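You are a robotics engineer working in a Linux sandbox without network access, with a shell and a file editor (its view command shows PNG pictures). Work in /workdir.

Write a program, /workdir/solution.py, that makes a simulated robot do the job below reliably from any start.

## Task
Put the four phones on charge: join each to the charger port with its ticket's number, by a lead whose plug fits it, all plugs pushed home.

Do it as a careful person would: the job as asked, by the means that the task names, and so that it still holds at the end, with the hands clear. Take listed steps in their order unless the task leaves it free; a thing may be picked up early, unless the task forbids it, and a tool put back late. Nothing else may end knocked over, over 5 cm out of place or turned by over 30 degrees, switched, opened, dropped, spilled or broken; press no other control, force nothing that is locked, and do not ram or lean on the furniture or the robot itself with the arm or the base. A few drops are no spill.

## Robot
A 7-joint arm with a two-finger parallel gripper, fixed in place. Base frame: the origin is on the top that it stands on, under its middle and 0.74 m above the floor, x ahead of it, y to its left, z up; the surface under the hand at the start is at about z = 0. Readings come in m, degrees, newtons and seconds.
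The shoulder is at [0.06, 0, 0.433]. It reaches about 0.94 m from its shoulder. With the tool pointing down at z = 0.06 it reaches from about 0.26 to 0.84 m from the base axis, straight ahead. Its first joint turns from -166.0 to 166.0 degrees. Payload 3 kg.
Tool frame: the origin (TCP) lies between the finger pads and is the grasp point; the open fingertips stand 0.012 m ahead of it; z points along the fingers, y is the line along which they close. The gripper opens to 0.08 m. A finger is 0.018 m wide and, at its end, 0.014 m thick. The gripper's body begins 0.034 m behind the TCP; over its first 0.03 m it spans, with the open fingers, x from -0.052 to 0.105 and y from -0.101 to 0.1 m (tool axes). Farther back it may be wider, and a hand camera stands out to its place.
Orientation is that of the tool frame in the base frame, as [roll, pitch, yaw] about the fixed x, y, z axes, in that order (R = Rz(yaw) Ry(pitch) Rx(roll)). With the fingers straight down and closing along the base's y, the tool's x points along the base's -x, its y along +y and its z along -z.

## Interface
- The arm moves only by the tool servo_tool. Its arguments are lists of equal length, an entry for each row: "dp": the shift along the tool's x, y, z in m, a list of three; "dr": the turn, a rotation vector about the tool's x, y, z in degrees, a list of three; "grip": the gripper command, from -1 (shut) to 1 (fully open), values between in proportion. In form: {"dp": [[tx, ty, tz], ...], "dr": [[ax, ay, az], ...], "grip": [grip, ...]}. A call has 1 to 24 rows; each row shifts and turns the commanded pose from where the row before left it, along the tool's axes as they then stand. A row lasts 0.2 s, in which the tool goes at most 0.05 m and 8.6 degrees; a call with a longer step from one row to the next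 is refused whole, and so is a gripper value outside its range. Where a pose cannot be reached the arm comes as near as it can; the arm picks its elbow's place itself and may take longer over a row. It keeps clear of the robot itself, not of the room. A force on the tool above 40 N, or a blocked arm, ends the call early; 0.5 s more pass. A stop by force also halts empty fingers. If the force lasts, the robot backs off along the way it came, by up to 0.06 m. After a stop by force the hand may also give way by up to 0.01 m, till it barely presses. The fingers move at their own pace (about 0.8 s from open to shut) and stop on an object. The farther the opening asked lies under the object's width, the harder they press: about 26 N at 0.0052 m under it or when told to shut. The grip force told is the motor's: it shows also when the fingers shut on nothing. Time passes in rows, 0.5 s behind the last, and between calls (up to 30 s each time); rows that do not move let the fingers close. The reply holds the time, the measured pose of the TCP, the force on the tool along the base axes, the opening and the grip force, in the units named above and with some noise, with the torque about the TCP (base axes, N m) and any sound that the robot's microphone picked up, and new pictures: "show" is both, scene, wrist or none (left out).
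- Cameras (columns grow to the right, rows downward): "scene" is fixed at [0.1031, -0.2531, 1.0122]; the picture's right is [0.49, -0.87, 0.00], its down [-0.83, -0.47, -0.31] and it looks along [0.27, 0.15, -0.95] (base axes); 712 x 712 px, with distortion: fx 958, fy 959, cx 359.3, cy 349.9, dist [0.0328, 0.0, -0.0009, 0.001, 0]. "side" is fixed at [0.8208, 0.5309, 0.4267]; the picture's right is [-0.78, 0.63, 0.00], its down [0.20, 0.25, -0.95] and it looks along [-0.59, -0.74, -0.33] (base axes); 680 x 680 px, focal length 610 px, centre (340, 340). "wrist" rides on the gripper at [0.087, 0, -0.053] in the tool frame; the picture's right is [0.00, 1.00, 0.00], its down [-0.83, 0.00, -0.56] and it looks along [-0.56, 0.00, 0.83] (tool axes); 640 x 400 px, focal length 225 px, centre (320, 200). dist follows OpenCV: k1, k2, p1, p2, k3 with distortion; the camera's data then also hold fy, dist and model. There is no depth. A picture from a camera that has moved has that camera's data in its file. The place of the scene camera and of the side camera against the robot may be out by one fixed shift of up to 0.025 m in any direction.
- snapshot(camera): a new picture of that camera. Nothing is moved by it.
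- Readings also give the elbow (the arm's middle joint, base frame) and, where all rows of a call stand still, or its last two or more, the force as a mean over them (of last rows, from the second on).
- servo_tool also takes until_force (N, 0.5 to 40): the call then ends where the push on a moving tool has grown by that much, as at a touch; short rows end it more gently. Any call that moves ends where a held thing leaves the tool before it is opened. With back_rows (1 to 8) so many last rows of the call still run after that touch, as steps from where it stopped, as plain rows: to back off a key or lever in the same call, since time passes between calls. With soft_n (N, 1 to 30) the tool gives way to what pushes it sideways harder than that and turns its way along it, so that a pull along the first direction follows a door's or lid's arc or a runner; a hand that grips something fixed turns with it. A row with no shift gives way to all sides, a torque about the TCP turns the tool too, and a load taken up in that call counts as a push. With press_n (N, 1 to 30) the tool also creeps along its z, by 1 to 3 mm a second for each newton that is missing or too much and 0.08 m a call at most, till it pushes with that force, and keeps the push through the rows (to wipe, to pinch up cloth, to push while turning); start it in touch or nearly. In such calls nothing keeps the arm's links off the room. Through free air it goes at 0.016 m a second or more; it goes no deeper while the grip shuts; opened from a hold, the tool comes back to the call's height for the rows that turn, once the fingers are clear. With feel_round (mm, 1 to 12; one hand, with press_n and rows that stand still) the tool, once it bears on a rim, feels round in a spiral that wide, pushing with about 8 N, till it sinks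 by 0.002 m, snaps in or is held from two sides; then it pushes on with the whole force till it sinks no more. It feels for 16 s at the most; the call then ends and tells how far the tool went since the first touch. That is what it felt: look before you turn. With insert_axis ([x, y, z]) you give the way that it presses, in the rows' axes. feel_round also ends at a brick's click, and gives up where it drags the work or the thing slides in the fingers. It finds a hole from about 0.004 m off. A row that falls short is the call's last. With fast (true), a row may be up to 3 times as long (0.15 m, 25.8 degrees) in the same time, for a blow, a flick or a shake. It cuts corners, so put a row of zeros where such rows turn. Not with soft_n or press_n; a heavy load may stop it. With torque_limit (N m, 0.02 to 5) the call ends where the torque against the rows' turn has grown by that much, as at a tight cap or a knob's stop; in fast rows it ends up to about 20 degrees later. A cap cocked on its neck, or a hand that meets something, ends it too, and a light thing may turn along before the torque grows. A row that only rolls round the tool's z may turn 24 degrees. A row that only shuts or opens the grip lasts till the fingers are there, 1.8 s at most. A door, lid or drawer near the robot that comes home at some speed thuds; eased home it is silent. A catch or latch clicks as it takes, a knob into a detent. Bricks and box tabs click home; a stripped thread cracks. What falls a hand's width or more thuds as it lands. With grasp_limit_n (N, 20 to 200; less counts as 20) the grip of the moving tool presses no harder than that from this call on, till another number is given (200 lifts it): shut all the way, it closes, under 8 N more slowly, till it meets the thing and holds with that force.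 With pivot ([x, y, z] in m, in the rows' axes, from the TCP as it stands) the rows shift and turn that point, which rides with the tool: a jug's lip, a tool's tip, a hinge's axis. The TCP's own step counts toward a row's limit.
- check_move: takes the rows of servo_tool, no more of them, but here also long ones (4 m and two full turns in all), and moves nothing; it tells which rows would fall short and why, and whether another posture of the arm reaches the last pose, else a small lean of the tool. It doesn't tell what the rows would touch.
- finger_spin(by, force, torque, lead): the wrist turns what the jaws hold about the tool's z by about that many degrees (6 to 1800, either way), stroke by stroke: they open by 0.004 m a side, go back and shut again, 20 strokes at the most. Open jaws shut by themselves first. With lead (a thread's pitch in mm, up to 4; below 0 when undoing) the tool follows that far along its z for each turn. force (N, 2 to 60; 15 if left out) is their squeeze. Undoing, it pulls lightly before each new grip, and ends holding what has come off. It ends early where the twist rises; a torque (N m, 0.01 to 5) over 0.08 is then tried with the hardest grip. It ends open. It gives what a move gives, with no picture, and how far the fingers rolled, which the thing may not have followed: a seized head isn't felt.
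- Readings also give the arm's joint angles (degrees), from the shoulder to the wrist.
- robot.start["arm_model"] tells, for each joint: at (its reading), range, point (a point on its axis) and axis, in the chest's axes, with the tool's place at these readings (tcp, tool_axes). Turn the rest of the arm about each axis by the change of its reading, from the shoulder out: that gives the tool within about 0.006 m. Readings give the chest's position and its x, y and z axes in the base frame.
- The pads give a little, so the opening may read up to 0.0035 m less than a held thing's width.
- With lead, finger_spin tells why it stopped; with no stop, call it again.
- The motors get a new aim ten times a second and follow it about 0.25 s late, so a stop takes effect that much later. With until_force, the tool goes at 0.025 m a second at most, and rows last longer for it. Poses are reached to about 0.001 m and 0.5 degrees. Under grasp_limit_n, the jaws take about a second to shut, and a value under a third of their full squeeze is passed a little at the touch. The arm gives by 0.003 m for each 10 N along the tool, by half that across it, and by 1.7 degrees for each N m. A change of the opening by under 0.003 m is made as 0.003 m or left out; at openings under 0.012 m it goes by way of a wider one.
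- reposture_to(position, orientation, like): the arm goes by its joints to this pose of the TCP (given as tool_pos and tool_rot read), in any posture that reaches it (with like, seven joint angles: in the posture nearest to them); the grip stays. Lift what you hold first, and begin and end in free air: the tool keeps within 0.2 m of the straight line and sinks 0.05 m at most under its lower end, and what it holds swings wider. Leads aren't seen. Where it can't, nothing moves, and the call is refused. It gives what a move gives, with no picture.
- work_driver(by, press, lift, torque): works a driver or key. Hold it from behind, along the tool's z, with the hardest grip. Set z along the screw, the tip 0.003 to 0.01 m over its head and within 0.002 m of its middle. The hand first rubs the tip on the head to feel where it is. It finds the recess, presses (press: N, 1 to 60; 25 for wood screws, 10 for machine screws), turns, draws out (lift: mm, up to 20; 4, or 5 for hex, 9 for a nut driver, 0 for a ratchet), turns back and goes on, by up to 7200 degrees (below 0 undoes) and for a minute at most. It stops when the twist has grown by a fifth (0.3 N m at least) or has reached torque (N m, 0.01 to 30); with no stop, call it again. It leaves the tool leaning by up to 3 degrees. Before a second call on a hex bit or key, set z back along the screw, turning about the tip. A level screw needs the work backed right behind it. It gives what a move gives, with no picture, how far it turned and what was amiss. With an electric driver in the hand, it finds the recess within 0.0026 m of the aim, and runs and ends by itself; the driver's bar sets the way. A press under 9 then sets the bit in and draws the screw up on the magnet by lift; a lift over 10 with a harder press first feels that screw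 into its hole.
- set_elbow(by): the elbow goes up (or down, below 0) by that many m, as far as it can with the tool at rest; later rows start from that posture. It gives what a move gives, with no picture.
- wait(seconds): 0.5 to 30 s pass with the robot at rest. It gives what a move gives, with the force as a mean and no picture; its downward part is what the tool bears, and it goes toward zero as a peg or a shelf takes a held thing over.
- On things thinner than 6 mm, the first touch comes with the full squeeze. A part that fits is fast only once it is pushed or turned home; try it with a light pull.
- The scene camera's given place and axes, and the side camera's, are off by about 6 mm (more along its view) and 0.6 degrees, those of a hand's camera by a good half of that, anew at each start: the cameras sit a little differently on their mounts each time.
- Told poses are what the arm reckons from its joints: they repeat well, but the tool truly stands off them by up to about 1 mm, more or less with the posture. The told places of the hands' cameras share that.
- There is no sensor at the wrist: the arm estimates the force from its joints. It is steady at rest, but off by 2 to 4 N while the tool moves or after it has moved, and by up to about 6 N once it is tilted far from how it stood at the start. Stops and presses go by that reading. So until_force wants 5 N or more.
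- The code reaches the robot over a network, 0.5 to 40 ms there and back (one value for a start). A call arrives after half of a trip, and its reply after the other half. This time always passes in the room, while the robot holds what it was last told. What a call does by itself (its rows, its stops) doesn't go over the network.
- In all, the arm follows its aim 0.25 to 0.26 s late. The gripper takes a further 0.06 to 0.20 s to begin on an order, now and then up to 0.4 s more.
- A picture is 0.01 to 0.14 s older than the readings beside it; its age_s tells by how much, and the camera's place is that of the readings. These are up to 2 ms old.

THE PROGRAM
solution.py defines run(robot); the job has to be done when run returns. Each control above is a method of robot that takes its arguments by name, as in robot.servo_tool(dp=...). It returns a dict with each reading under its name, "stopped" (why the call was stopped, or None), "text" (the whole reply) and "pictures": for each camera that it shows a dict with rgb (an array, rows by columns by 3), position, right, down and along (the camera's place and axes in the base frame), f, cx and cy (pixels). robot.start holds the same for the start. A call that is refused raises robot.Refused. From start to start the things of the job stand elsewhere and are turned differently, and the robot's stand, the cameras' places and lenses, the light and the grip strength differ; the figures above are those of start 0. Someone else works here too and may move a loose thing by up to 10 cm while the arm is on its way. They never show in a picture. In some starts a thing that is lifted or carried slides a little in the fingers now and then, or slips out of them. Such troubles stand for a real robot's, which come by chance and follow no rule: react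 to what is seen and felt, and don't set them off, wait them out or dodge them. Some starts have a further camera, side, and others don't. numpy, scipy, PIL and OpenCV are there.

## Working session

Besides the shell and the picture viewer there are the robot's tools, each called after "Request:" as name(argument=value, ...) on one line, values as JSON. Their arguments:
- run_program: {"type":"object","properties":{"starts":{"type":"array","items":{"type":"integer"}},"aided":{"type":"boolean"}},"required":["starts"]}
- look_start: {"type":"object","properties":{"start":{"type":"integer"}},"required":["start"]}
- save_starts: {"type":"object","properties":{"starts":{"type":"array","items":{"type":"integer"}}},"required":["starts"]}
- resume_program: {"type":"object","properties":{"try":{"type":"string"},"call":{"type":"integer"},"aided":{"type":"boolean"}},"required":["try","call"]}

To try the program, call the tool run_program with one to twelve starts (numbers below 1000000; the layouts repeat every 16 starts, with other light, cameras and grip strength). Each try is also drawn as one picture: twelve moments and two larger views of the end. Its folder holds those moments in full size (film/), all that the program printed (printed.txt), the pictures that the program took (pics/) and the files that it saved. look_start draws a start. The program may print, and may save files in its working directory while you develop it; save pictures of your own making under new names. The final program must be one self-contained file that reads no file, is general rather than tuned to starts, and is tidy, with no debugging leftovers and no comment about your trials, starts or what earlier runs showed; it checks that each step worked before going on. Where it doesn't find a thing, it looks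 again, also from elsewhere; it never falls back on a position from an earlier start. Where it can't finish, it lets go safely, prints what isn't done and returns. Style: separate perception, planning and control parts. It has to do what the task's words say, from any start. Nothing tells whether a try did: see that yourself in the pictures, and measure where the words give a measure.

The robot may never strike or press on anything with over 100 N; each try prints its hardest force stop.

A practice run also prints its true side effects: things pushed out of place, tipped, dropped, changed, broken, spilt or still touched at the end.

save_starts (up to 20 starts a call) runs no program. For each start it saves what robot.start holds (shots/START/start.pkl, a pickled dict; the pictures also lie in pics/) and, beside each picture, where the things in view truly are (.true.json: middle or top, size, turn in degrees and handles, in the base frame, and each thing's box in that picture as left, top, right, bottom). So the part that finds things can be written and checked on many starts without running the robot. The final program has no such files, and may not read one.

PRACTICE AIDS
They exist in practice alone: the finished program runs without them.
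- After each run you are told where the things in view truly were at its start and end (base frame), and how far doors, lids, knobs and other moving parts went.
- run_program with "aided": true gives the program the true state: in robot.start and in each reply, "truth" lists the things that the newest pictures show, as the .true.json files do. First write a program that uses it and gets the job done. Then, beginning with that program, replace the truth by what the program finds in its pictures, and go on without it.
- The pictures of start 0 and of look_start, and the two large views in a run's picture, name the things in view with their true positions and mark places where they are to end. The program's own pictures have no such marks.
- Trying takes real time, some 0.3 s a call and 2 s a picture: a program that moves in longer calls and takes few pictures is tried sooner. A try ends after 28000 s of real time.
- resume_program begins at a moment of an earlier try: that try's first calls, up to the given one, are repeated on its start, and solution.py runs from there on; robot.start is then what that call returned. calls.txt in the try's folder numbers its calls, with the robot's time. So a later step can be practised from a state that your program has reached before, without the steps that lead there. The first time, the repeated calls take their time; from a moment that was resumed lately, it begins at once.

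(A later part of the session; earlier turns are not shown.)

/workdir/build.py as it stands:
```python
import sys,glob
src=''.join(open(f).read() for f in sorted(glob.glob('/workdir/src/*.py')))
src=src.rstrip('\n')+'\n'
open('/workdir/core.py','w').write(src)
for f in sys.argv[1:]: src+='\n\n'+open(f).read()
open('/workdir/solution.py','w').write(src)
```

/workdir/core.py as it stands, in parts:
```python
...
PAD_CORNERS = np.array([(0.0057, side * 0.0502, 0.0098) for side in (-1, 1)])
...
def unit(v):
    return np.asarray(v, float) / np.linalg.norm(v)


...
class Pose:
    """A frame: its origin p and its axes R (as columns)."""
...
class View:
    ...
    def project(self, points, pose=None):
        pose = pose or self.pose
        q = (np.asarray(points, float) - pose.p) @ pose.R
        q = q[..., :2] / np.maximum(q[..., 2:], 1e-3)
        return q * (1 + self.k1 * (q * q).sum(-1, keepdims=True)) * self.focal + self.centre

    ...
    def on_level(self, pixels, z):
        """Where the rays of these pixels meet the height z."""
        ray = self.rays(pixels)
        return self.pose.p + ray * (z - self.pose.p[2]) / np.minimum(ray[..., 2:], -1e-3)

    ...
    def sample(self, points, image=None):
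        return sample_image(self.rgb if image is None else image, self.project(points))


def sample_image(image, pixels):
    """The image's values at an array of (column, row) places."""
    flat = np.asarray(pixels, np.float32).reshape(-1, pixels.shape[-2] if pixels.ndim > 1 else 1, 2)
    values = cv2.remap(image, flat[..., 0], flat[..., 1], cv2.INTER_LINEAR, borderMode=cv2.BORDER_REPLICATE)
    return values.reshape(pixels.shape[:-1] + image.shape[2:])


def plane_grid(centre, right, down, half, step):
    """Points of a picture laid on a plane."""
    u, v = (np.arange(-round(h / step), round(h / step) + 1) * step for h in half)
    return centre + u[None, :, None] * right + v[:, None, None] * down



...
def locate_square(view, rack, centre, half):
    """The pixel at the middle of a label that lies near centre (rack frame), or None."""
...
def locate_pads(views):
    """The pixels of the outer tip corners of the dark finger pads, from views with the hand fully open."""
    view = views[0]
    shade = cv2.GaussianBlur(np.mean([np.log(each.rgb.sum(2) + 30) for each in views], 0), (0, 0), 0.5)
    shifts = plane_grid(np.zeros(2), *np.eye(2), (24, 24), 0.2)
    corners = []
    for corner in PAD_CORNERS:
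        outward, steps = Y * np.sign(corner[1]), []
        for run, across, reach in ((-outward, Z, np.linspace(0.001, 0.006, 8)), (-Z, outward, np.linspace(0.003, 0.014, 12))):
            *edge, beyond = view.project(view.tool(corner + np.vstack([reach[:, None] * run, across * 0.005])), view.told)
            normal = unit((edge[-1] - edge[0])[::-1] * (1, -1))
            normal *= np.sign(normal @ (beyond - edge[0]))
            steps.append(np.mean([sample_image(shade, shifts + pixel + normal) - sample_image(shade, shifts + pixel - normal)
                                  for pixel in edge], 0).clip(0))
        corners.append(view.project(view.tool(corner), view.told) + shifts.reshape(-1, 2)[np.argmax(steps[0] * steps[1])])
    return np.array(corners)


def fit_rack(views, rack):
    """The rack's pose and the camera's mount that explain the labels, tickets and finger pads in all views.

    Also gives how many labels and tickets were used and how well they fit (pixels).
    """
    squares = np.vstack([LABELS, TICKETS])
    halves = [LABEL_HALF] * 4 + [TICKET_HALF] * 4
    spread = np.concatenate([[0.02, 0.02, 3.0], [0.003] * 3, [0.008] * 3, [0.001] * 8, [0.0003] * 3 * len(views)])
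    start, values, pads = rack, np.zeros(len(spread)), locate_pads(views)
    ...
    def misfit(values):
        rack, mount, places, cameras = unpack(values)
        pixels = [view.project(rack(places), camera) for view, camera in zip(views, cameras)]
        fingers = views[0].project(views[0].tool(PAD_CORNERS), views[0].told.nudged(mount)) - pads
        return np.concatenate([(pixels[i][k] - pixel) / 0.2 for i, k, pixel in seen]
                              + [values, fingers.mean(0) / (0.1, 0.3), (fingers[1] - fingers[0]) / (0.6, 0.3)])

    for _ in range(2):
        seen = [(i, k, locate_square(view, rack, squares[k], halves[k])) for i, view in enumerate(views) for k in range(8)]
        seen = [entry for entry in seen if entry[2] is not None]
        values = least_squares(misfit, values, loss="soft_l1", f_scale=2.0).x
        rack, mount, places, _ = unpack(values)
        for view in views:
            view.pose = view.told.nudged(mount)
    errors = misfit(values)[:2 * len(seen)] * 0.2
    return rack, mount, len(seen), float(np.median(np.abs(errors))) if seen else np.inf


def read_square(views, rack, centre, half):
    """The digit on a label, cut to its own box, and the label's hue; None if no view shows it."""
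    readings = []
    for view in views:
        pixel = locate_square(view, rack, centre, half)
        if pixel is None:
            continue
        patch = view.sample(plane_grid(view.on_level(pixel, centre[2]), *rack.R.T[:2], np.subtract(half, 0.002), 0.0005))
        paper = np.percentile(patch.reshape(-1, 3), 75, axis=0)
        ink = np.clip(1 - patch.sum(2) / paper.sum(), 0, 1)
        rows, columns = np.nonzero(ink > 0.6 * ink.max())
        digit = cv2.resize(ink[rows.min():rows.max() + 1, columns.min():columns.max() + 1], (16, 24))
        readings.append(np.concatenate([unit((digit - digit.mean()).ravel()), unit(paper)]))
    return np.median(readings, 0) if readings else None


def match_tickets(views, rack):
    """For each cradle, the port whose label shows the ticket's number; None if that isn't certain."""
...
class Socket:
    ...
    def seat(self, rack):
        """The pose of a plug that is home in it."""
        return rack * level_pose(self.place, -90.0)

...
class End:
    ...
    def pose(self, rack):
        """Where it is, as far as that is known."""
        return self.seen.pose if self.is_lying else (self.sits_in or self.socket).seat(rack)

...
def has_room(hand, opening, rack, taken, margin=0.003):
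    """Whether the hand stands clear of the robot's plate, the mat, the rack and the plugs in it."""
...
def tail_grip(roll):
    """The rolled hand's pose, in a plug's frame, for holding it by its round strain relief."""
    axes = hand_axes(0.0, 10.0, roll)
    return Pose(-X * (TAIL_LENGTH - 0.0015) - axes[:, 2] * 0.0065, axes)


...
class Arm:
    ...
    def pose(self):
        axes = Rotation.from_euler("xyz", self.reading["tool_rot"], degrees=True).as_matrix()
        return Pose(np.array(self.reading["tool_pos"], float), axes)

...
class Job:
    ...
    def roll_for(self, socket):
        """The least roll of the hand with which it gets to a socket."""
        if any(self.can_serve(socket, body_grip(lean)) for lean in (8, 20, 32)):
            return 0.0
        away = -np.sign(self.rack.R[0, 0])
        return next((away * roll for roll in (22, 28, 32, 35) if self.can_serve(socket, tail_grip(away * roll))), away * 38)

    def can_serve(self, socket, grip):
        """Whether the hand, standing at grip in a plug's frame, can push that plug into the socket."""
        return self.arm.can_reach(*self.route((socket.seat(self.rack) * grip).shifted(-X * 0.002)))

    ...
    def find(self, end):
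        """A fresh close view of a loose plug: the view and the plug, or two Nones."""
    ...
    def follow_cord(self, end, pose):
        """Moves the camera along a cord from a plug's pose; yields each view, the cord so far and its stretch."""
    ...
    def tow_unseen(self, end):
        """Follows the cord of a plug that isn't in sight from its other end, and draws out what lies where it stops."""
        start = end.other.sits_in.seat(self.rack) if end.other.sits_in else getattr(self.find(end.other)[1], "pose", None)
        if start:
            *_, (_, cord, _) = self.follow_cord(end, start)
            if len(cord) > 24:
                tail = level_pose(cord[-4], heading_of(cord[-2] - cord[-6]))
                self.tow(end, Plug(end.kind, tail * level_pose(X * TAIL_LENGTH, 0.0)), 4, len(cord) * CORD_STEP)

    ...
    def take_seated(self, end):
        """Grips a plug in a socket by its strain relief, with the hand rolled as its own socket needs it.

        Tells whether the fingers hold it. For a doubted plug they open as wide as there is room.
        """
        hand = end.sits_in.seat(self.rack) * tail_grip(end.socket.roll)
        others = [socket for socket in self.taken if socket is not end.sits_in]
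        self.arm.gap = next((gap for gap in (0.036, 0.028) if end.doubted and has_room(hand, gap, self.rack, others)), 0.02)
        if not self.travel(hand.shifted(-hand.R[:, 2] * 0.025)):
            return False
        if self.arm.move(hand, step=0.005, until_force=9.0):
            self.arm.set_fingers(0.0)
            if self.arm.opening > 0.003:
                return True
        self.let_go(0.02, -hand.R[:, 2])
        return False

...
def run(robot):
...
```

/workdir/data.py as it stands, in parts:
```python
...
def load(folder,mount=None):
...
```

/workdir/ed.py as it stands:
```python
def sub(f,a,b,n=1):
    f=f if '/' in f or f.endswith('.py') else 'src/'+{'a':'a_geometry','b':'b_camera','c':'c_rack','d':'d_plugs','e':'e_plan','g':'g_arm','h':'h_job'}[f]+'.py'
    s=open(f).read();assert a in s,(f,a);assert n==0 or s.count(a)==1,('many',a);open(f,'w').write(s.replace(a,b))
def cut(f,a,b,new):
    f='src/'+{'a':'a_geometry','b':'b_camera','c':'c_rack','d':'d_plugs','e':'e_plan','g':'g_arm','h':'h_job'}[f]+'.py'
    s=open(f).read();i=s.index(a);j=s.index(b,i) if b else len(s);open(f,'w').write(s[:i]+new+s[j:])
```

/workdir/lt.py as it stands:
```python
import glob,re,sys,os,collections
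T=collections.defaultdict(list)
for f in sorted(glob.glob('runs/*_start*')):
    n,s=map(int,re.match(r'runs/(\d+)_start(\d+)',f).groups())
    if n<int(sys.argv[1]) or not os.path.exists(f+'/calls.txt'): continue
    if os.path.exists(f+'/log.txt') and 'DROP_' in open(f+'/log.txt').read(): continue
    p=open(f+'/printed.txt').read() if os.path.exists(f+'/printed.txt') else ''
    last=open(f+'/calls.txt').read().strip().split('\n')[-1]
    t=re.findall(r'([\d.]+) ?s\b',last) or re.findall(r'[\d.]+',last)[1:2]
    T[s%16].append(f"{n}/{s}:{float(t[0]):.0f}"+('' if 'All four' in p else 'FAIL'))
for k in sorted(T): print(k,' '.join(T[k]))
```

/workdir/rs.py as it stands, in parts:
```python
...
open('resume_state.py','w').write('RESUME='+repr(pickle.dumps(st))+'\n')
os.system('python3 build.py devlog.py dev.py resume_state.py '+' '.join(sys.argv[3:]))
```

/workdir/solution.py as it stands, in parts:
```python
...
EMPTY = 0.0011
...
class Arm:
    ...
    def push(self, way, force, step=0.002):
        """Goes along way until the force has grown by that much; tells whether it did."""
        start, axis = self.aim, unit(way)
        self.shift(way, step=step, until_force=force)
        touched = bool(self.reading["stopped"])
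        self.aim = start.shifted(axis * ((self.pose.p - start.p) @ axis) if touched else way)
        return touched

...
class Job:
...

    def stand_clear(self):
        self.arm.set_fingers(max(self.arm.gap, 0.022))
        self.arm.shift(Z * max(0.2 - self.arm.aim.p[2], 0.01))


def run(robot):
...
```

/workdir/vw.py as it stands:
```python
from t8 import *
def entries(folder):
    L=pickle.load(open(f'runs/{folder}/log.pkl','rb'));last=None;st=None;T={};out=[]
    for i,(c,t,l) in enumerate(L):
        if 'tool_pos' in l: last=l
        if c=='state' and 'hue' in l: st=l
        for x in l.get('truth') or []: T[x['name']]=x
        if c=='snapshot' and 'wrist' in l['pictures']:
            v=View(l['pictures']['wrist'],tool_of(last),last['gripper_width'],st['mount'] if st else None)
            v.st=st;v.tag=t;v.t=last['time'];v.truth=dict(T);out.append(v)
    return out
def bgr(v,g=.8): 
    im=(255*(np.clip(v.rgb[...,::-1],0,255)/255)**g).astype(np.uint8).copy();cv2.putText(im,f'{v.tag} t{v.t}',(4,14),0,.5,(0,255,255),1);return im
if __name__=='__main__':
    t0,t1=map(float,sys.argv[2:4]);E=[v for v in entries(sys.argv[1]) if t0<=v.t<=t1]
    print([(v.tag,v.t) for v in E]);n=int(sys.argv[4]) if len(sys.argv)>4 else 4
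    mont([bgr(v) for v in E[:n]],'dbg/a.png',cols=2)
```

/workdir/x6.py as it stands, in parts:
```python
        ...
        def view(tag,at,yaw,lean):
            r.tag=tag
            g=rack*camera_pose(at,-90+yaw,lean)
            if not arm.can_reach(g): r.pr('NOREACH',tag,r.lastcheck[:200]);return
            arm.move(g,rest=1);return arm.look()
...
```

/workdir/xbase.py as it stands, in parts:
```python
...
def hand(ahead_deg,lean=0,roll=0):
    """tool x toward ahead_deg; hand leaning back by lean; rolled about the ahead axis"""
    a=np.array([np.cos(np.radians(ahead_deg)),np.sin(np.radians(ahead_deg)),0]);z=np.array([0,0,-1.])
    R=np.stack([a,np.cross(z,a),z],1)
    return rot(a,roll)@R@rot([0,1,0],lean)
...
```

```bash
cd /workdir && export OMP_NUM_THREADS=1; python3 - <<'E'
from ed import *
sub('build.py',"""src=''.join(open(f).read() for f in sorted(glob.glob('/workdir/src/*.py')))""","""src='\\n\\n\\n'.join(open(f).read().strip('\\n') for f in sorted(glob.glob('/workdir/src/*.py')))""")
cut('c','    corners = []\n    for corner in PAD','def fit_rack','''
    def brightening(corner, run, across, reach):
        """For each shift, how much brighter it gets across the edge that leaves the corner along run."""
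        points = corner + np.vstack([reach[:, None] * run, across * 0.005])
        *edge, beyond = view.project(view.tool(points), view.told)
        normal = unit((edge[-1] - edge[0])[::-1] * (1, -1))
        normal *= np.sign(normal @ (beyond - edge[0]))
        steps = [sample_image(shade, shifts + at + normal) - sample_image(shade, shifts + at - normal) for at in edge]
        return np.mean(steps, 0).clip(0)

    corners = []
    for corner in PAD_CORNERS:
        outward = Y * np.sign(corner[1])
        score = (brightening(corner, -outward, Z, np.linspace(0.001, 0.006, 8))
                 * brightening(corner, -Z, outward, np.linspace(0.003, 0.014, 12)))
        corners.append(view.project(view.tool(corner), view.told) + shifts.reshape(-1, 2)[np.argmax(score)])
    return np.array(corners)


''')
sub('c','''        seen = [(i, k, locate_square(view, rack, squares[k], halves[k])) for i, view in enumerate(views) for k in range(8)]
        seen = [entry for entry in seen if entry[2] is not None]
''','''        seen = [(i, k, pixel) for i, view in enumerate(views) for k in range(8)
                if (pixel := locate_square(view, rack, squares[k], halves[k])) is not None]
''')
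sub('c','''        patch = view.sample(plane_grid(view.on_level(pixel, centre[2]), *rack.R.T[:2], np.subtract(half, 0.002), 0.0005))
''','''        middle = view.on_level(pixel, centre[2])
        patch = view.sample(plane_grid(middle, *rack.R.T[:2], np.subtract(half, 0.002), 0.0005))
''')
sub('h','''        away = -np.sign(self.rack.R[0, 0])
        return next((away * roll for roll in (22, 28, 32, 35) if self.can_serve(socket, tail_grip(away * roll))), away * 38)
''','''        rolls = -np.sign(self.rack.R[0, 0]) * np.array([22.0, 28.0, 32.0, 35.0, 38.0])
        return next((roll for roll in rolls[:-1] if self.can_serve(socket, tail_grip(roll))), rolls[-1])
''')
sub('h','''        start = end.other.sits_in.seat(self.rack) if end.other.sits_in else getattr(self.find(end.other)[1], "pose", None)
        if start:
            *_, (_, cord, _) = self.follow_cord(end, start)
''','''        if end.other.sits_in or self.find(end.other)[1]:
            *_, (_, cord, _) = self.follow_cord(end, end.other.pose(self.rack))
''')
sub('h','''        self.arm.gap = next((gap for gap in (0.036, 0.028) if end.doubted and has_room(hand, gap, self.rack, others)), 0.02)
''','''        wider = [gap for gap in (0.028, 0.036) if end.doubted and has_room(hand, gap, self.rack, others)]
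        self.arm.gap = max(wider, default=0.02)
''')
E
cp core.py /tmp/core_old.py; python3 build.py; python3 lint.py; awk 'length>120{print FILENAME": "FNR": "length}' solution.py
python3 - <<'E'
import sys; sys.path.insert(0,'/tmp')
from vw import *
import core_old, core
E=entries('029_start150')
L=pickle.load(open('runs/029_start150/log.pkl','rb'))
V=[v for v in E if v.tag=='read_rack']
st=[l for c,t,l in L if c=='state' and 'job' in l][0];rack=Pose(*st['rack'])
print(len(V),core.locate_pads(V),core_old.locate_pads(V))
for m in (core,core_old):
    for v in V: v.pose=v.told
    r=m.fit_rack(V,rack);print(r[0].p,r[1:],m.match_tickets(V,r[0]))
E
```

```text
1851 lines
5 [[191.53 275.85]
 [443.79 273.11]] [[191.53 275.85]
 [443.79 273.11]]
[0.39 0.09 0.  ] (array([-0.  ,  0.  ,  0.01,  0.01,  0.  ,  0.01]), 26, 0.03247060682056713) [np.int64(2), np.int64(0), np.int64(3), np.int64(1)]
[0.39 0.09 0.  ] (array([-0.  ,  0.  ,  0.01,  0.01,  0.  ,  0.01]), 26, 0.03247060682056713) [np.int64(2), np.int64(0), np.int64(3), np.int64(1)]
```

```bash
cd /workdir && export OMP_NUM_THREADS=1; python3 - <<'E'
from ed import *
sub('h','''    def stand_clear(self):
''','''    def stand_clear(self):
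        """Sets down whatever is still in the fingers, and raises the open hand."""
        if not self.arm.gap and self.arm.opening > EMPTY:
            self.arm.push(-Z * self.arm.aim.p[2], 5.5, step=0.001)
''')
E
python3 build.py; python3 lint.py; python3 -c "import solution"; grep -n "print\|open(\|truth" solution.py; grep -n "#" solution.py | grep -v "# ====\|# ----" ; rm -rf src_v30; cp -r src src_v30
```

```text
1854 lines
1847:        print(f"Stopped: {reason}.")
1851:        print("Not done: no plug is home in " + (", ".join(undone) or "any socket") + ".")
1853:        print("All four phones are joined to their ports.")
18:# Geometry and the sizes of things
23:# Rack frame: x along the rack, y out of the sockets, z up; origin on the mat, under the
24:# middle of the charger's face.
56:# The hand, in the tool frame.
64:# The camera's heading, from the arm's own, with the last joint in the middle of its range; and how far it turns.
138:# Perception: pictures
210:# Perception: the rack, its tickets and sockets, and the hand camera's mount
408:# Perception: plugs and cords
643:# Planning: which plug goes where, and in which order
863:# Planning: room for the hand, grips, and places on the mat
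940:    # Leaning fingers have a raised corner: it passes over the strain relief, and askew it rides up on the body.
1124:# Control: the arm
1185:        # The hand stops a little off its aim at random, so a reading corrects the reckoning only in part.
1232:# The job
1241:WIDE_RELEASE = 0.044  # A pinched cord springs up between the fingers, and catches on them unless they part widely.
1632:        # What lies behind the tip can feign a roll in one of the views, but hardly in both.
```

Request:
run_program(starts=[200,201,202,203,204,205,206,207,208,209,210,211])

```text
start 200: the program ran to its end; ended at 428 s after 334 calls; force stops 0; side effects: none; picture: runs/030_start200/film.png
truly, at the start (base frame, m): black charging lead middle [0.612, -0.215, 0.002]; black wide plug middle [0.535, -0.311, 0.004], turned 155.0 degrees; black round plug middle [0.584, -0.337, 0.004], turned 155.0 degrees; white charging lead middle [0.54, -0.105, 0.002]; white wide plug middle [0.417, -0.109, 0.004], turned 105.0 degrees; white flat plug middle [0.433, -0.163, 0.004], turned 105.0 degrees; grey charging lead middle [0.408, 0.044, 0.002]; grey wide plug middle [0.378, -0.075, 0.004], turned 152.0 degrees; grey round plug middle [0.327, -0.051, 0.004], turned 152.0 degrees; orange charging lead middle [0.271, 0.149, 0.002]; orange wide plug middle [0.246, 0.029, 0.004], turned 155.0 degrees; orange flat plug middle [0.195, 0.053, 0.004], turned 155.0 degrees; red customer phone middle [0.213, -0.172, 0.035], turned 135.0 degrees
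truly, at the end (base frame, m): black charging lead middle [0.488, -0.185, 0.017]; black wide plug middle [0.38, -0.244, 0.039], turned 135.0 degrees; black round plug middle [0.426, -0.293, 0.035], turned 135.0 degrees; white charging lead middle [0.483, -0.193, 0.018]; white wide plug middle [0.332, -0.195, 0.039], turned 135.0 degrees; white flat plug middle [0.484, -0.346, 0.035], turned 135.0 degrees; grey charging lead middle [0.367, -0.065, 0.016]; grey wide plug middle [0.308, -0.171, 0.039], turned 135.0 degrees; grey round plug middle [0.259, -0.126, 0.035], turned 135.0 degrees; orange charging lead middle [0.357, -0.067, 0.019]; orange wide plug middle [0.356, -0.219, 0.039], turned 135.0 degrees; orange flat plug middle [0.205, -0.067, 0.035], turned 135.0 degrees; black customer phone middle [0.426, -0.404, 0.035], turned 135.0 degrees; blue customer phone middle [0.38, -0.339, 0.035], turned 135.0 degrees; red customer phone middle [0.213, -0.172, 0.035], turned 135.0 degrees
All four phones are joined to their ports.

start 201: the program ran to its end; ended at 458 s after 378 calls; force stops 0; side effects: none; picture: runs/030_start201/film.png
truly, at the start (base frame, m): black charging lead middle [0.668, 0.078, 0.002]; black wide plug middle [0.704, -0.04, 0.004], turned -150.0 degrees; black round plug middle [0.753, -0.014, 0.004], turned -150.0 degrees; white charging lead middle [0.471, 0.14, 0.002]; white wide plug middle [0.461, 0.018, 0.004], turned -173.0 degrees; white flat plug middle [0.516, 0.027, 0.004], turned -171.0 degrees; grey charging lead middle [0.446, 0.144, 0.002]; grey wide plug middle [0.416, 0.025, 0.004], turned 154.0 degrees; grey round plug middle [0.365, 0.048, 0.004], turned 153.0 degrees; orange charging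 lead middle [0.204, 0.097, 0.002]; orange wide plug middle [0.231, -0.023, 0.004], turned 179.0 degrees; orange flat plug middle [0.175, -0.021, 0.004], turned 179.0 degrees
truly, at the end (base frame, m): black charging lead middle [0.513, 0.063, 0.018]; black wide plug middle [0.491, -0.054, 0.039], turned -180.0 degrees; black round plug middle [0.558, -0.056, 0.035], turned 180.0 degrees; white charging lead middle [0.527, 0.054, 0.017]; white wide plug middle [0.423, -0.053, 0.039], turned 180.0 degrees; white flat plug middle [0.637, -0.053, 0.035], turned 180.0 degrees; grey charging lead middle [0.36, 0.064, 0.017]; grey wide plug middle [0.389, -0.053, 0.039], turned -180.0 degrees; grey round plug middle [0.323, -0.056, 0.035], turned 180.0 degrees; orange charging lead middle [0.352, 0.054, 0.019]; orange wide plug middle [0.457, -0.053, 0.039], turned 180.0 degrees; orange flat plug middle [0.243, -0.053, 0.035], turned 180.0 degrees; black customer phone middle [0.637, -0.134, 0.035], turned 180.0 degrees; blue customer phone middle [0.558, -0.121, 0.035], turned 180.0 degrees; red customer phone middle [0.323, -0.121, 0.035], turned 180.0 degrees
All four phones are joined to their ports.

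start 202: the program ran to its end; ended at 630 s after 538 calls; force stops 0; side effects: none; picture: runs/030_start202/film.png
truly, at the start (base frame, m): black charging lead middle [0.578, -0.152, 0.002]; black wide plug middle [0.529, -0.265, 0.005], turned 170.0 degrees; black round plug middle [0.584, -0.278, 0.004], turned 170.0 degrees; white charging lead middle [0.531, -0.183, 0.003]; white wide plug middle [0.432, -0.242, 0.004], turned 144.0 degrees; white flat plug middle [0.464, -0.292, 0.004], turned 135.0 degrees; grey charging lead middle [0.363, -0.079, 0.003]; grey wide plug middle [0.256, -0.137, 0.004], turned 105.0 degrees; grey round plug middle [0.239, -0.084, 0.004], turned 105.0 degrees; orange charging lead middle [0.451, 0.051, -0.002]; orange wide plug middle [0.375, -0.045, 0.004], turned 129.0 degrees; orange flat plug middle [0.341, 0.0, 0.004], turned 129.0 degrees; red customer phone middle [0.178, -0.207, 0.035], turned 135.0 degrees; blue customer phone middle [0.345, -0.374, 0.035], turned 135.0 degrees
truly, at the end (base frame, m): black charging lead middle [0.453, -0.222, 0.017]; black wide plug middle [0.345, -0.279, 0.039], turned 135.0 degrees; black round plug middle [0.391, -0.329, 0.035], turned 135.0 degrees; white charging lead middle [0.448, -0.23, 0.017]; white wide plug middle [0.297, -0.231, 0.039], turned 133.0 degrees; white flat plug middle [0.449, -0.382, 0.035], turned 135.0 degrees; grey charging lead middle [0.335, -0.111, 0.019]; grey wide plug middle [0.273, -0.207, 0.039], turned 135.0 degrees; grey round plug middle [0.223, -0.161, 0.035], turned 135.0 degrees; orange charging lead middle [0.316, -0.099, 0.017]; orange wide plug middle [0.321, -0.255, 0.039], turned 135.0 degrees; orange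 flat plug middle [0.17, -0.103, 0.035], turned 135.0 degrees; black customer phone middle [0.391, -0.439, 0.035], turned 135.0 degrees; blue customer phone middle [0.345, -0.375, 0.035], turned 135.0 degrees; red customer phone middle [0.177, -0.207, 0.035], turned 135.0 degrees
All four phones are joined to their ports.

start 203: the program ran to its end; ended at 449 s after 350 calls; force stops 0; side effects: none; picture: runs/030_start203/film.png
truly, at the start (base frame, m): black charging lead middle [0.612, 0.351, 0.002]; black wide plug middle [0.596, 0.229, 0.004], turned -175.0 degrees; black round plug middle [0.652, 0.232, 0.004], turned -175.0 degrees; white charging lead middle [0.506, 0.277, 0.002]; white wide plug middle [0.466, 0.16, 0.004], turned 174.0 degrees; white flat plug middle [0.522, 0.156, 0.004], turned 174.0 degrees; grey charging lead middle [0.414, 0.316, 0.002]; grey wide plug middle [0.404, 0.193, 0.004], turned 162.0 degrees; grey round plug middle [0.35, 0.208, 0.004], turned 162.0 degrees; orange charging lead middle [0.24, 0.366, 0.002]; orange wide plug middle [0.254, 0.244, 0.004], turned 173.0 degrees; orange flat plug middle [0.198, 0.251, 0.004], turned 173.0 degrees
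truly, at the end (base frame, m): black charging lead middle [0.463, 0.213, 0.018]; black wide plug middle [0.441, 0.097, 0.039], turned -180.0 degrees; black round plug middle [0.508, 0.094, 0.035], turned 180.0 degrees; white charging lead middle [0.477, 0.204, 0.017]; white wide plug middle [0.373, 0.097, 0.039], turned 180.0 degrees; white flat plug middle [0.587, 0.097, 0.035], turned -180.0 degrees; grey charging lead middle [0.324, 0.212, 0.016]; grey wide plug middle [0.339, 0.097, 0.038], turned 180.0 degrees; grey round plug middle [0.272, 0.094, 0.035], turned -180.0 degrees; orange charging lead middle [0.295, 0.204, 0.018]; orange wide plug middle [0.407, 0.097, 0.039], turned -180.0 degrees; orange flat plug middle [0.193, 0.097, 0.035], turned 180.0 degrees; black customer phone middle [0.587, 0.016, 0.035], turned -180.0 degrees; blue customer phone middle [0.508, 0.029, 0.035], turned 180.0 degrees; red customer phone middle [0.272, 0.029, 0.035], turned 180.0 degrees
All four phones are joined to their ports.

start 204: the program ran to its end; ended at 444 s after 363 calls; force stops 0; side effects: none; picture: runs/030_start204/film.png
truly, at the start (base frame, m): black charging lead middle [0.619, -0.304, 0.002]; black wide plug middle [0.496, -0.306, 0.004], turned 104.0 degrees; black round plug middle [0.508, -0.361, 0.004], turned 104.0 degrees; white charging lead middle [0.464, -0.138, 0.002]; white wide plug middle [0.38, -0.228, 0.004], turned 150.0 degrees; white flat plug middle [0.429, -0.255, 0.004], turned 150.0 degrees; grey charging lead middle [0.406, -0.049, 0.002]; grey wide plug middle [0.343, -0.155, 0.004], turned 136.0 degrees; grey round plug middle [0.301, -0.118, 0.004], turned 136.0 degrees; orange charging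 lead middle [0.327, 0.007, 0.002]; orange wide plug middle [0.251, -0.089, 0.004], turned 128.0 degrees; orange flat plug middle [0.217, -0.044, 0.004], turned 128.0 degrees; blue customer phone middle [0.345, -0.374, 0.035], turned 135.0 degrees; black customer phone middle [0.391, -0.439, 0.035], turned 135.0 degrees; red customer phone middle [0.178, -0.207, 0.035], turned 135.0 degrees; white customer phone middle [0.112, -0.16, 0.035], turned 135.0 degrees
truly, at the end (base frame, m): black charging lead middle [0.443, -0.212, 0.018]; black wide plug middle [0.345, -0.279, 0.039], turned 135.0 degrees; black round plug middle [0.39, -0.328, 0.035], turned 135.0 degrees; white charging lead middle [0.447, -0.229, 0.017]; white wide plug middle [0.297, -0.231, 0.039], turned 135.0 degrees; white flat plug middle [0.449, -0.382, 0.035], turned 135.0 degrees; grey charging lead middle [0.342, -0.113, 0.017]; grey wide plug middle [0.273, -0.207, 0.039], turned 135.0 degrees; grey round plug middle [0.223, -0.161, 0.035], turned 135.0 degrees; orange charging lead middle [0.317, -0.099, 0.018]; orange wide plug middle [0.321, -0.255, 0.039], turned 135.0 degrees; orange flat plug middle [0.17, -0.103, 0.035], turned 135.0 degrees; black customer phone middle [0.391, -0.439, 0.035], turned 135.0 degrees; blue customer phone middle [0.344, -0.374, 0.035], turned 135.0 degrees; red customer phone middle [0.177, -0.207, 0.035], turned 135.0 degrees
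All four phones are joined to their ports.

start 205: the program ran to its end; ended at 456 s after 362 calls; force stops 0; side effects: none; picture: runs/030_start205/film.png
truly, at the start (base frame, m): black charging lead middle [0.637, 0.441, 0.0]; black wide plug middle [0.602, 0.323, 0.004], turned 176.0 degrees; black round plug middle [0.658, 0.317, 0.004], turned 176.0 degrees; white charging lead middle [0.489, 0.313, 0.002]; white wide plug middle [0.516, 0.193, 0.004], turned -154.0 degrees; white flat plug middle [0.565, 0.219, 0.004], turned -154.0 degrees; grey charging lead middle [0.449, 0.357, 0.003]; grey wide plug middle [0.442, 0.235, 0.004], turned 166.0 degrees; grey round plug middle [0.386, 0.247, 0.004], turned 165.0 degrees; orange charging lead middle [0.123, 0.293, 0.002]; orange wide plug middle [0.216, 0.212, 0.004], turned -144.0 degrees; orange flat plug middle [0.169, 0.18, 0.004], turned -144.0 degrees; red customer phone middle [0.322, 0.079, 0.035], turned 180.0 degrees; white customer phone middle [0.243, 0.066, 0.035], turned 180.0 degrees
truly, at the end (base frame, m): black charging lead middle [0.512, 0.263, 0.018]; black wide plug middle [0.491, 0.147, 0.039], turned -180.0 degrees; black round plug middle [0.557, 0.144, 0.035], turned 180.0 degrees; white charging lead middle [0.528, 0.254, 0.017]; white wide plug middle [0.423, 0.147, 0.039], turned 180.0 degrees; white flat plug middle [0.637, 0.147, 0.035], turned -180.0 degrees; grey charging lead middle [0.368, 0.263, 0.017]; grey wide plug middle [0.389, 0.147, 0.039], turned 180.0 degrees; grey round plug middle [0.323, 0.144, 0.035], turned 180.0 degrees; orange charging lead middle [0.351, 0.254, 0.019]; orange wide plug middle [0.457, 0.147, 0.039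], turned -180.0 degrees; orange flat plug middle [0.244, 0.148, 0.035], turned 179.0 degrees; black customer phone middle [0.637, 0.066, 0.035], turned -180.0 degrees; blue customer phone middle [0.557, 0.079, 0.035], turned 180.0 degrees; red customer phone middle [0.322, 0.079, 0.035], turned 180.0 degrees
All four phones are joined to their ports.

start 206: the program ran to its end; ended at 399 s after 324 calls; force stops 0; side effects: none; picture: runs/030_start206/film.png
truly, at the start (base frame, m): black charging lead middle [0.668, -0.437, 0.002]; black wide plug middle [0.545, -0.432, 0.004], turned 101.0 degrees; black round plug middle [0.553, -0.487, 0.004], turned 101.0 degrees; white charging lead middle [0.537, -0.149, 0.002]; white wide plug middle [0.431, -0.212, 0.004], turned 134.0 degrees; white flat plug middle [0.471, -0.252, 0.004], turned 134.0 degrees; grey charging lead middle [0.357, -0.052, 0.003]; grey wide plug middle [0.289, -0.153, 0.004], turned 134.0 degrees; grey round plug middle [0.248, -0.115, 0.004], turned 134.0 degrees; orange charging lead middle [0.424, -0.021, 0.002]; orange wide plug middle [0.362, -0.128, 0.004], turned 136.0 degrees; orange flat plug middle [0.323, -0.088, 0.004], turned 136.0 degrees; blue customer phone middle [0.38, -0.409, 0.035], turned 135.0 degrees; black customer phone middle [0.427, -0.474, 0.035], turned 135.0 degrees; red customer phone middle [0.213, -0.242, 0.035], turned 135.0 degrees; white customer phone middle [0.148, -0.196, 0.035], turned 135.0 degrees
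truly, at the end (base frame, m): black charging lead middle [0.479, -0.247, 0.017]; black wide plug middle [0.38, -0.314, 0.038], turned 135.0 degrees; black round plug middle [0.426, -0.363, 0.035], turned 135.0 degrees; white charging lead middle [0.482, -0.264, 0.017]; white wide plug middle [0.332, -0.266, 0.039], turned 135.0 degrees; white flat plug middle [0.484, -0.417, 0.035], turned 135.0 degrees; grey charging lead middle [0.373, -0.142, 0.017]; grey wide plug middle [0.308, -0.242, 0.039], turned 135.0 degrees; grey round plug middle [0.259, -0.197, 0.035], turned 135.0 degrees; orange charging lead middle [0.357, -0.137, 0.017]; orange wide plug middle [0.356, -0.29, 0.038], turned 136.0 degrees; orange flat plug middle [0.206, -0.138, 0.035], turned 135.0 degrees; black customer phone middle [0.426, -0.475, 0.035], turned 135.0 degrees; blue customer phone middle [0.379, -0.409, 0.035], turned 135.0 degrees; red customer phone middle [0.213, -0.243, 0.035], turned 135.0 degrees
All four phones are joined to their ports.

start 207: the program ran to its end; ended at 406 s after 328 calls; force stops 0; side effects: none; picture: runs/030_start207/film.png
truly, at the start (base frame, m): black charging lead middle [0.58, 0.31, 0.002]; black wide plug middle [0.575, 0.187, 0.004], turned -169.0 degrees; black round plug middle [0.63, 0.195, 0.004], turned -169.0 degrees; white charging lead middle [0.475, 0.326, 0.002]; white wide plug middle [0.461, 0.204, 0.004], turned -174.0 degrees; white flat plug middle [0.516, 0.212, 0.004], turned -174.0 degrees; grey charging lead middle [0.348, 0.262, 0.002]; grey wide plug middle [0.32, 0.142, 0.004], turned 153.0 degrees; grey round plug middle [0.269, 0.166, 0.004], turned 153.0 degrees; orange charging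 lead middle [0.253, 0.358, 0.002]; orange wide plug middle [0.299, 0.244, 0.004], turned -171.0 degrees; orange flat plug middle [0.243, 0.237, 0.004], turned -171.0 degrees; red customer phone middle [0.322, 0.029, 0.035], turned 180.0 degrees; blue customer phone middle [0.558, 0.029, 0.035], turned 180.0 degrees; white customer phone middle [0.243, 0.016, 0.035], turned 180.0 degrees
truly, at the end (base frame, m): black charging lead middle [0.512, 0.213, 0.017]; black wide plug middle [0.491, 0.096, 0.039], turned -180.0 degrees; black round plug middle [0.558, 0.094, 0.035], turned 180.0 degrees; white charging lead middle [0.529, 0.205, 0.018]; white wide plug middle [0.423, 0.097, 0.039], turned 180.0 degrees; white flat plug middle [0.636, 0.097, 0.035], turned -180.0 degrees; grey charging lead middle [0.367, 0.213, 0.017]; grey wide plug middle [0.389, 0.097, 0.039], turned 180.0 degrees; grey round plug middle [0.321, 0.094, 0.035], turned -180.0 degrees; orange charging lead middle [0.349, 0.205, 0.02]; orange wide plug middle [0.457, 0.097, 0.039], turned -180.0 degrees; orange flat plug middle [0.243, 0.097, 0.035], turned 180.0 degrees; black customer phone middle [0.636, 0.016, 0.035], turned -180.0 degrees; blue customer phone middle [0.558, 0.029, 0.035], turned -180.0 degrees; red customer phone middle [0.321, 0.029, 0.035], turned -180.0 degrees
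All four phones are joined to their ports.

start 208: the program ran to its end; ended at 431 s after 347 calls; force stops 0; side effects: none; picture: runs/030_start208/film.png
truly, at the start (base frame, m): black charging lead middle [0.655, -0.286, 0.002]; black wide plug middle [0.534, -0.306, 0.004], turned 112.0 degrees; black round plug middle [0.553, -0.359, 0.004], turned 112.0 degrees; white charging lead middle [0.533, -0.089, 0.003]; white wide plug middle [0.467, -0.193, 0.004], turned 159.0 degrees; white flat plug middle [0.52, -0.21, 0.004], turned 159.0 degrees; grey charging lead middle [0.528, -0.054, 0.003]; grey wide plug middle [0.434, -0.148, 0.005], turned 122.0 degrees; grey round plug middle [0.416, -0.084, 0.004], turned 130.0 degrees; orange charging lead middle [0.289, 0.096, 0.002]; orange wide plug middle [0.265, -0.024, 0.004], turned 155.0 degrees; orange flat plug middle [0.214, 0.001, 0.004], turned 155.0 degrees; blue customer phone middle [0.38, -0.339, 0.035], turned 135.0 degrees; black customer phone middle [0.427, -0.404, 0.035], turned 135.0 degrees; red customer phone middle [0.213, -0.172, 0.035], turned 135.0 degrees; white customer phone middle [0.148, -0.125, 0.035], turned 135.0 degrees
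truly, at the end (base frame, m): black charging lead middle [0.478, -0.176, 0.018]; black wide plug middle [0.38, -0.243, 0.039], turned 135.0 degrees; black round plug middle [0.425, -0.293, 0.035], turned 135.0 degrees; white charging lead middle [0.466, -0.184, 0.017]; white wide plug middle [0.332, -0.195, 0.039], turned 135.0 degrees; white flat plug middle [0.484, -0.346, 0.035], turned 135.0 degrees; grey charging lead middle [0.379, -0.082, 0.017]; grey wide plug middle [0.308, -0.171, 0.039], turned 135.0 degrees; grey round plug middle [0.258, -0.126, 0.035], turned 135.0 degrees; orange charging lead middle [0.357, -0.067, 0.019]; orange wide plug middle [0.356, -0.219, 0.039], turned 135.0 degrees; orange flat plug middle [0.206, -0.068, 0.035], turned 135.0 degrees; black customer phone middle [0.426, -0.404, 0.035], turned 135.0 degrees; blue customer phone middle [0.379, -0.339, 0.035], turned 135.0 degrees; red customer phone middle [0.212, -0.172, 0.035], turned 135.0 degrees
All four phones are joined to their ports.

start 209: the program ran to its end; ended at 633 s after 494 calls; force stops 0; side effects: none; picture: runs/030_start209/film.png
truly, at the start (base frame, m): black charging lead middle [0.578, 0.412, 0.002]; black wide plug middle [0.573, 0.289, 0.004], turned -169.0 degrees; black round plug middle [0.629, 0.298, 0.004], turned -169.0 degrees; white charging lead middle [0.415, 0.368, 0.004]; white wide plug middle [0.444, 0.245, 0.005], turned -158.0 degrees; white flat plug middle [0.488, 0.275, 0.004], turned -155.0 degrees; grey charging lead middle [0.418, 0.305, 0.002]; grey wide plug middle [0.392, 0.186, 0.004], turned 154.0 degrees; grey round plug middle [0.339, 0.206, 0.004], turned 157.0 degrees; orange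 charging lead middle [0.229, 0.306, 0.002]; orange wide plug middle [0.222, 0.183, 0.004], turned 164.0 degrees; orange flat plug middle [0.168, 0.2, 0.004], turned 164.0 degrees; red customer phone middle [0.322, 0.079, 0.035], turned 180.0 degrees; white customer phone middle [0.243, 0.066, 0.035], turned 180.0 degrees
truly, at the end (base frame, m): black charging lead middle [0.512, 0.263, 0.018]; black wide plug middle [0.491, 0.146, 0.039], turned -180.0 degrees; black round plug middle [0.558, 0.144, 0.035], turned -180.0 degrees; white charging lead middle [0.524, 0.253, 0.016]; white wide plug middle [0.423, 0.147, 0.039], turned 180.0 degrees; white flat plug middle [0.637, 0.147, 0.034], turned -180.0 degrees; grey charging lead middle [0.381, 0.259, 0.017]; grey wide plug middle [0.389, 0.147, 0.039], turned 180.0 degrees; grey round plug middle [0.322, 0.144, 0.035], turned -180.0 degrees; orange charging lead middle [0.35, 0.254, 0.018]; orange wide plug middle [0.457, 0.147, 0.039], turned -180.0 degrees; orange flat plug middle [0.243, 0.147, 0.035], turned -180.0 degrees; black customer phone middle [0.637, 0.066, 0.035], turned -180.0 degrees; blue customer phone middle [0.558, 0.079, 0.035], turned -180.0 degrees; red customer phone middle [0.322, 0.079, 0.035], turned -180.0 degrees
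All four phones are joined to their ports.

start 210: the program ran to its end; ended at 803 s after 635 calls; force stops 0; side effects: none; picture: runs/030_start210/film.png
truly, at the start (base frame, m): black charging lead middle [0.661, -0.332, 0.002]; black wide plug middle [0.538, -0.338, 0.004], turned 106.0 degrees; black round plug middle [0.551, -0.392, 0.004], turned 106.0 degrees; white charging lead middle [0.547, -0.266, 0.002]; white wide plug middle [0.434, -0.313, 0.004], turned 126.0 degrees; white flat plug middle [0.468, -0.358, 0.004], turned 126.0 degrees; grey charging lead middle [0.479, -0.164, 0.002]; grey wide plug middle [0.376, -0.232, 0.004], turned 110.0 degrees; grey round plug middle [0.354, -0.18, 0.004], turned 110.0 degrees; orange charging lead middle [0.398, -0.009, 0.002]; orange wide plug middle [0.294, -0.074, 0.004], turned 109.0 degrees; orange flat plug middle [0.277, -0.021, 0.004], turned 109.0 degrees
truly, at the end (base frame, m): black charging lead middle [0.456, -0.329, 0.02]; black wide plug middle [0.345, -0.35, 0.039], turned 135.0 degrees; black round plug middle [0.39, -0.399, 0.035], turned 135.0 degrees; white charging lead middle [0.414, -0.29, 0.017]; white wide plug middle [0.297, -0.302, 0.039], turned 135.0 degrees; white flat plug middle [0.449, -0.452, 0.035], turned 135.0 degrees; grey charging lead middle [0.351, -0.252, 0.02]; grey wide plug middle [0.273, -0.278, 0.039], turned 135.0 degrees; grey round plug middle [0.224, -0.233, 0.035], turned 134.0 degrees; orange charging lead middle [0.317, -0.17, 0.017]; orange wide plug middle [0.321, -0.326, 0.039], turned 135.0 degrees; orange flat plug middle [0.17, -0.174, 0.035], turned 135.0 degrees; black customer phone middle [0.391,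 -0.51, 0.035], turned 135.0 degrees; blue customer phone middle [0.344, -0.445, 0.035], turned 135.0 degrees; red customer phone middle [0.178, -0.278, 0.035], turned 135.0 degrees
All four phones are joined to their ports.

start 211: the program ran to its end; ended at 792 s after 608 calls; force stops 0; side effects: none; picture: runs/030_start211/film.png
truly, at the start (base frame, m): black charging lead middle [0.617, 0.203, 0.002]; black wide plug middle [0.661, 0.088, 0.004], turned -146.0 degrees; black round plug middle [0.709, 0.117, 0.004], turned -146.0 degrees; white charging lead middle [0.429, 0.323, 0.002]; white wide plug middle [0.406, 0.202, 0.004], turned -177.0 degrees; white flat plug middle [0.462, 0.206, 0.004], turned -177.0 degrees; grey charging lead middle [0.327, 0.284, 0.003]; grey wide plug middle [0.304, 0.163, 0.004], turned 156.0 degrees; grey round plug middle [0.252, 0.184, 0.004], turned 156.0 degrees; orange charging lead middle [0.32, 0.349, 0.002]; orange wide plug middle [0.302, 0.227, 0.004], turned 158.0 degrees; orange flat plug middle [0.25, 0.249, 0.004], turned 158.0 degrees
truly, at the end (base frame, m): black charging lead middle [0.454, 0.21, 0.018]; black wide plug middle [0.441, 0.097, 0.04], turned -180.0 degrees; black round plug middle [0.508, 0.094, 0.035], turned 180.0 degrees; white charging lead middle [0.472, 0.202, 0.017]; white wide plug middle [0.373, 0.097, 0.039], turned 180.0 degrees; white flat plug middle [0.587, 0.097, 0.035], turned -180.0 degrees; grey charging lead middle [0.309, 0.204, 0.022]; grey wide plug middle [0.339, 0.097, 0.039], turned 179.0 degrees; grey round plug middle [0.273, 0.094, 0.035], turned 31.0 degrees; orange charging lead middle [0.306, 0.203, 0.017]; orange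 wide plug middle [0.407, 0.097, 0.039], turned -180.0 degrees; orange flat plug middle [0.194, 0.098, 0.035], turned 179.0 degrees; black customer phone middle [0.587, 0.016, 0.035], turned -180.0 degrees; blue customer phone middle [0.508, 0.029, 0.035], turned 180.0 degrees; red customer phone middle [0.272, 0.029, 0.035], turned 180.0 degrees
All four phones are joined to their ports.
```

View /workdir/runs/030_start211/film.png

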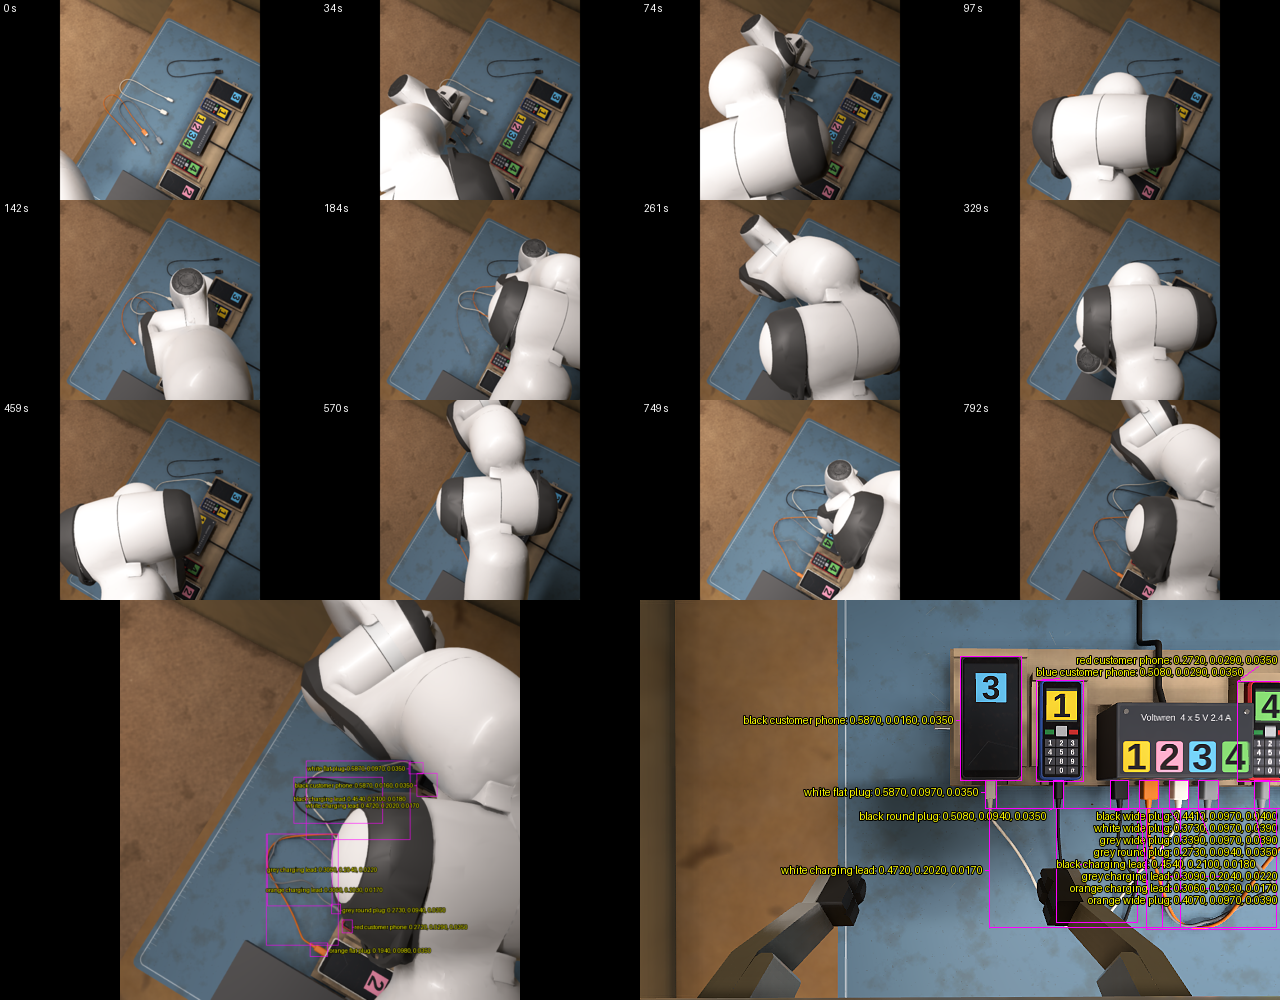

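```bash
cd /workdir; ls runs/030_start210 runs/030_start210/film; ls runs/030_start210/pics | tail -8; ls runs/030_start210/pics | wc -l; head -5 runs/030_start210/calls.txt; cat runs/030_start210/printed.txt
```

```text
runs/030_start210:
calls.txt
film
film.png
pics
printed.txt
solution.py

runs/030_start210/film:
00_0s.png
01_48s.png
02_72s.png
03_113s.png
04_141s.png
05_205s.png
06_255s.png
07_354s.png
08_443s.png
09_617s.png
10_722s.png
11_803s.png
674_wrist.json
674_wrist.png
677_wrist.json
677_wrist.png
680_wrist.json
680_wrist.png
683_wrist.json
683_wrist.png
244
1 0.1 s check_move
2 2.9 s servo_tool
3 2.9 s snapshot
4 3.0 s snapshot
5 3.0 s check_move
All four phones are joined to their ports.
```

```bash
cd /workdir && cat > endv.py <<'E'
import sys,glob,cv2,numpy as np
rows=[]
for f in sys.argv[1:]:
    P=sorted(glob.glob(f'runs/{f}/pics/*_wrist.png'),key=lambda p:int(p.split('/')[-1].split('_')[0]))[-4:]
    ims=[cv2.imread(p)[20:300,110:530] for p in (P[0],P[2],P[3])]
    im=np.hstack(ims);cv2.putText(im,f,(4,16),0,.55,(0,255,255),1);rows.append(im)
cv2.imwrite('dbg/a.png',np.vstack(rows))
E
python3 endv.py 030_start210 030_start211
```

```text
(no output)
```

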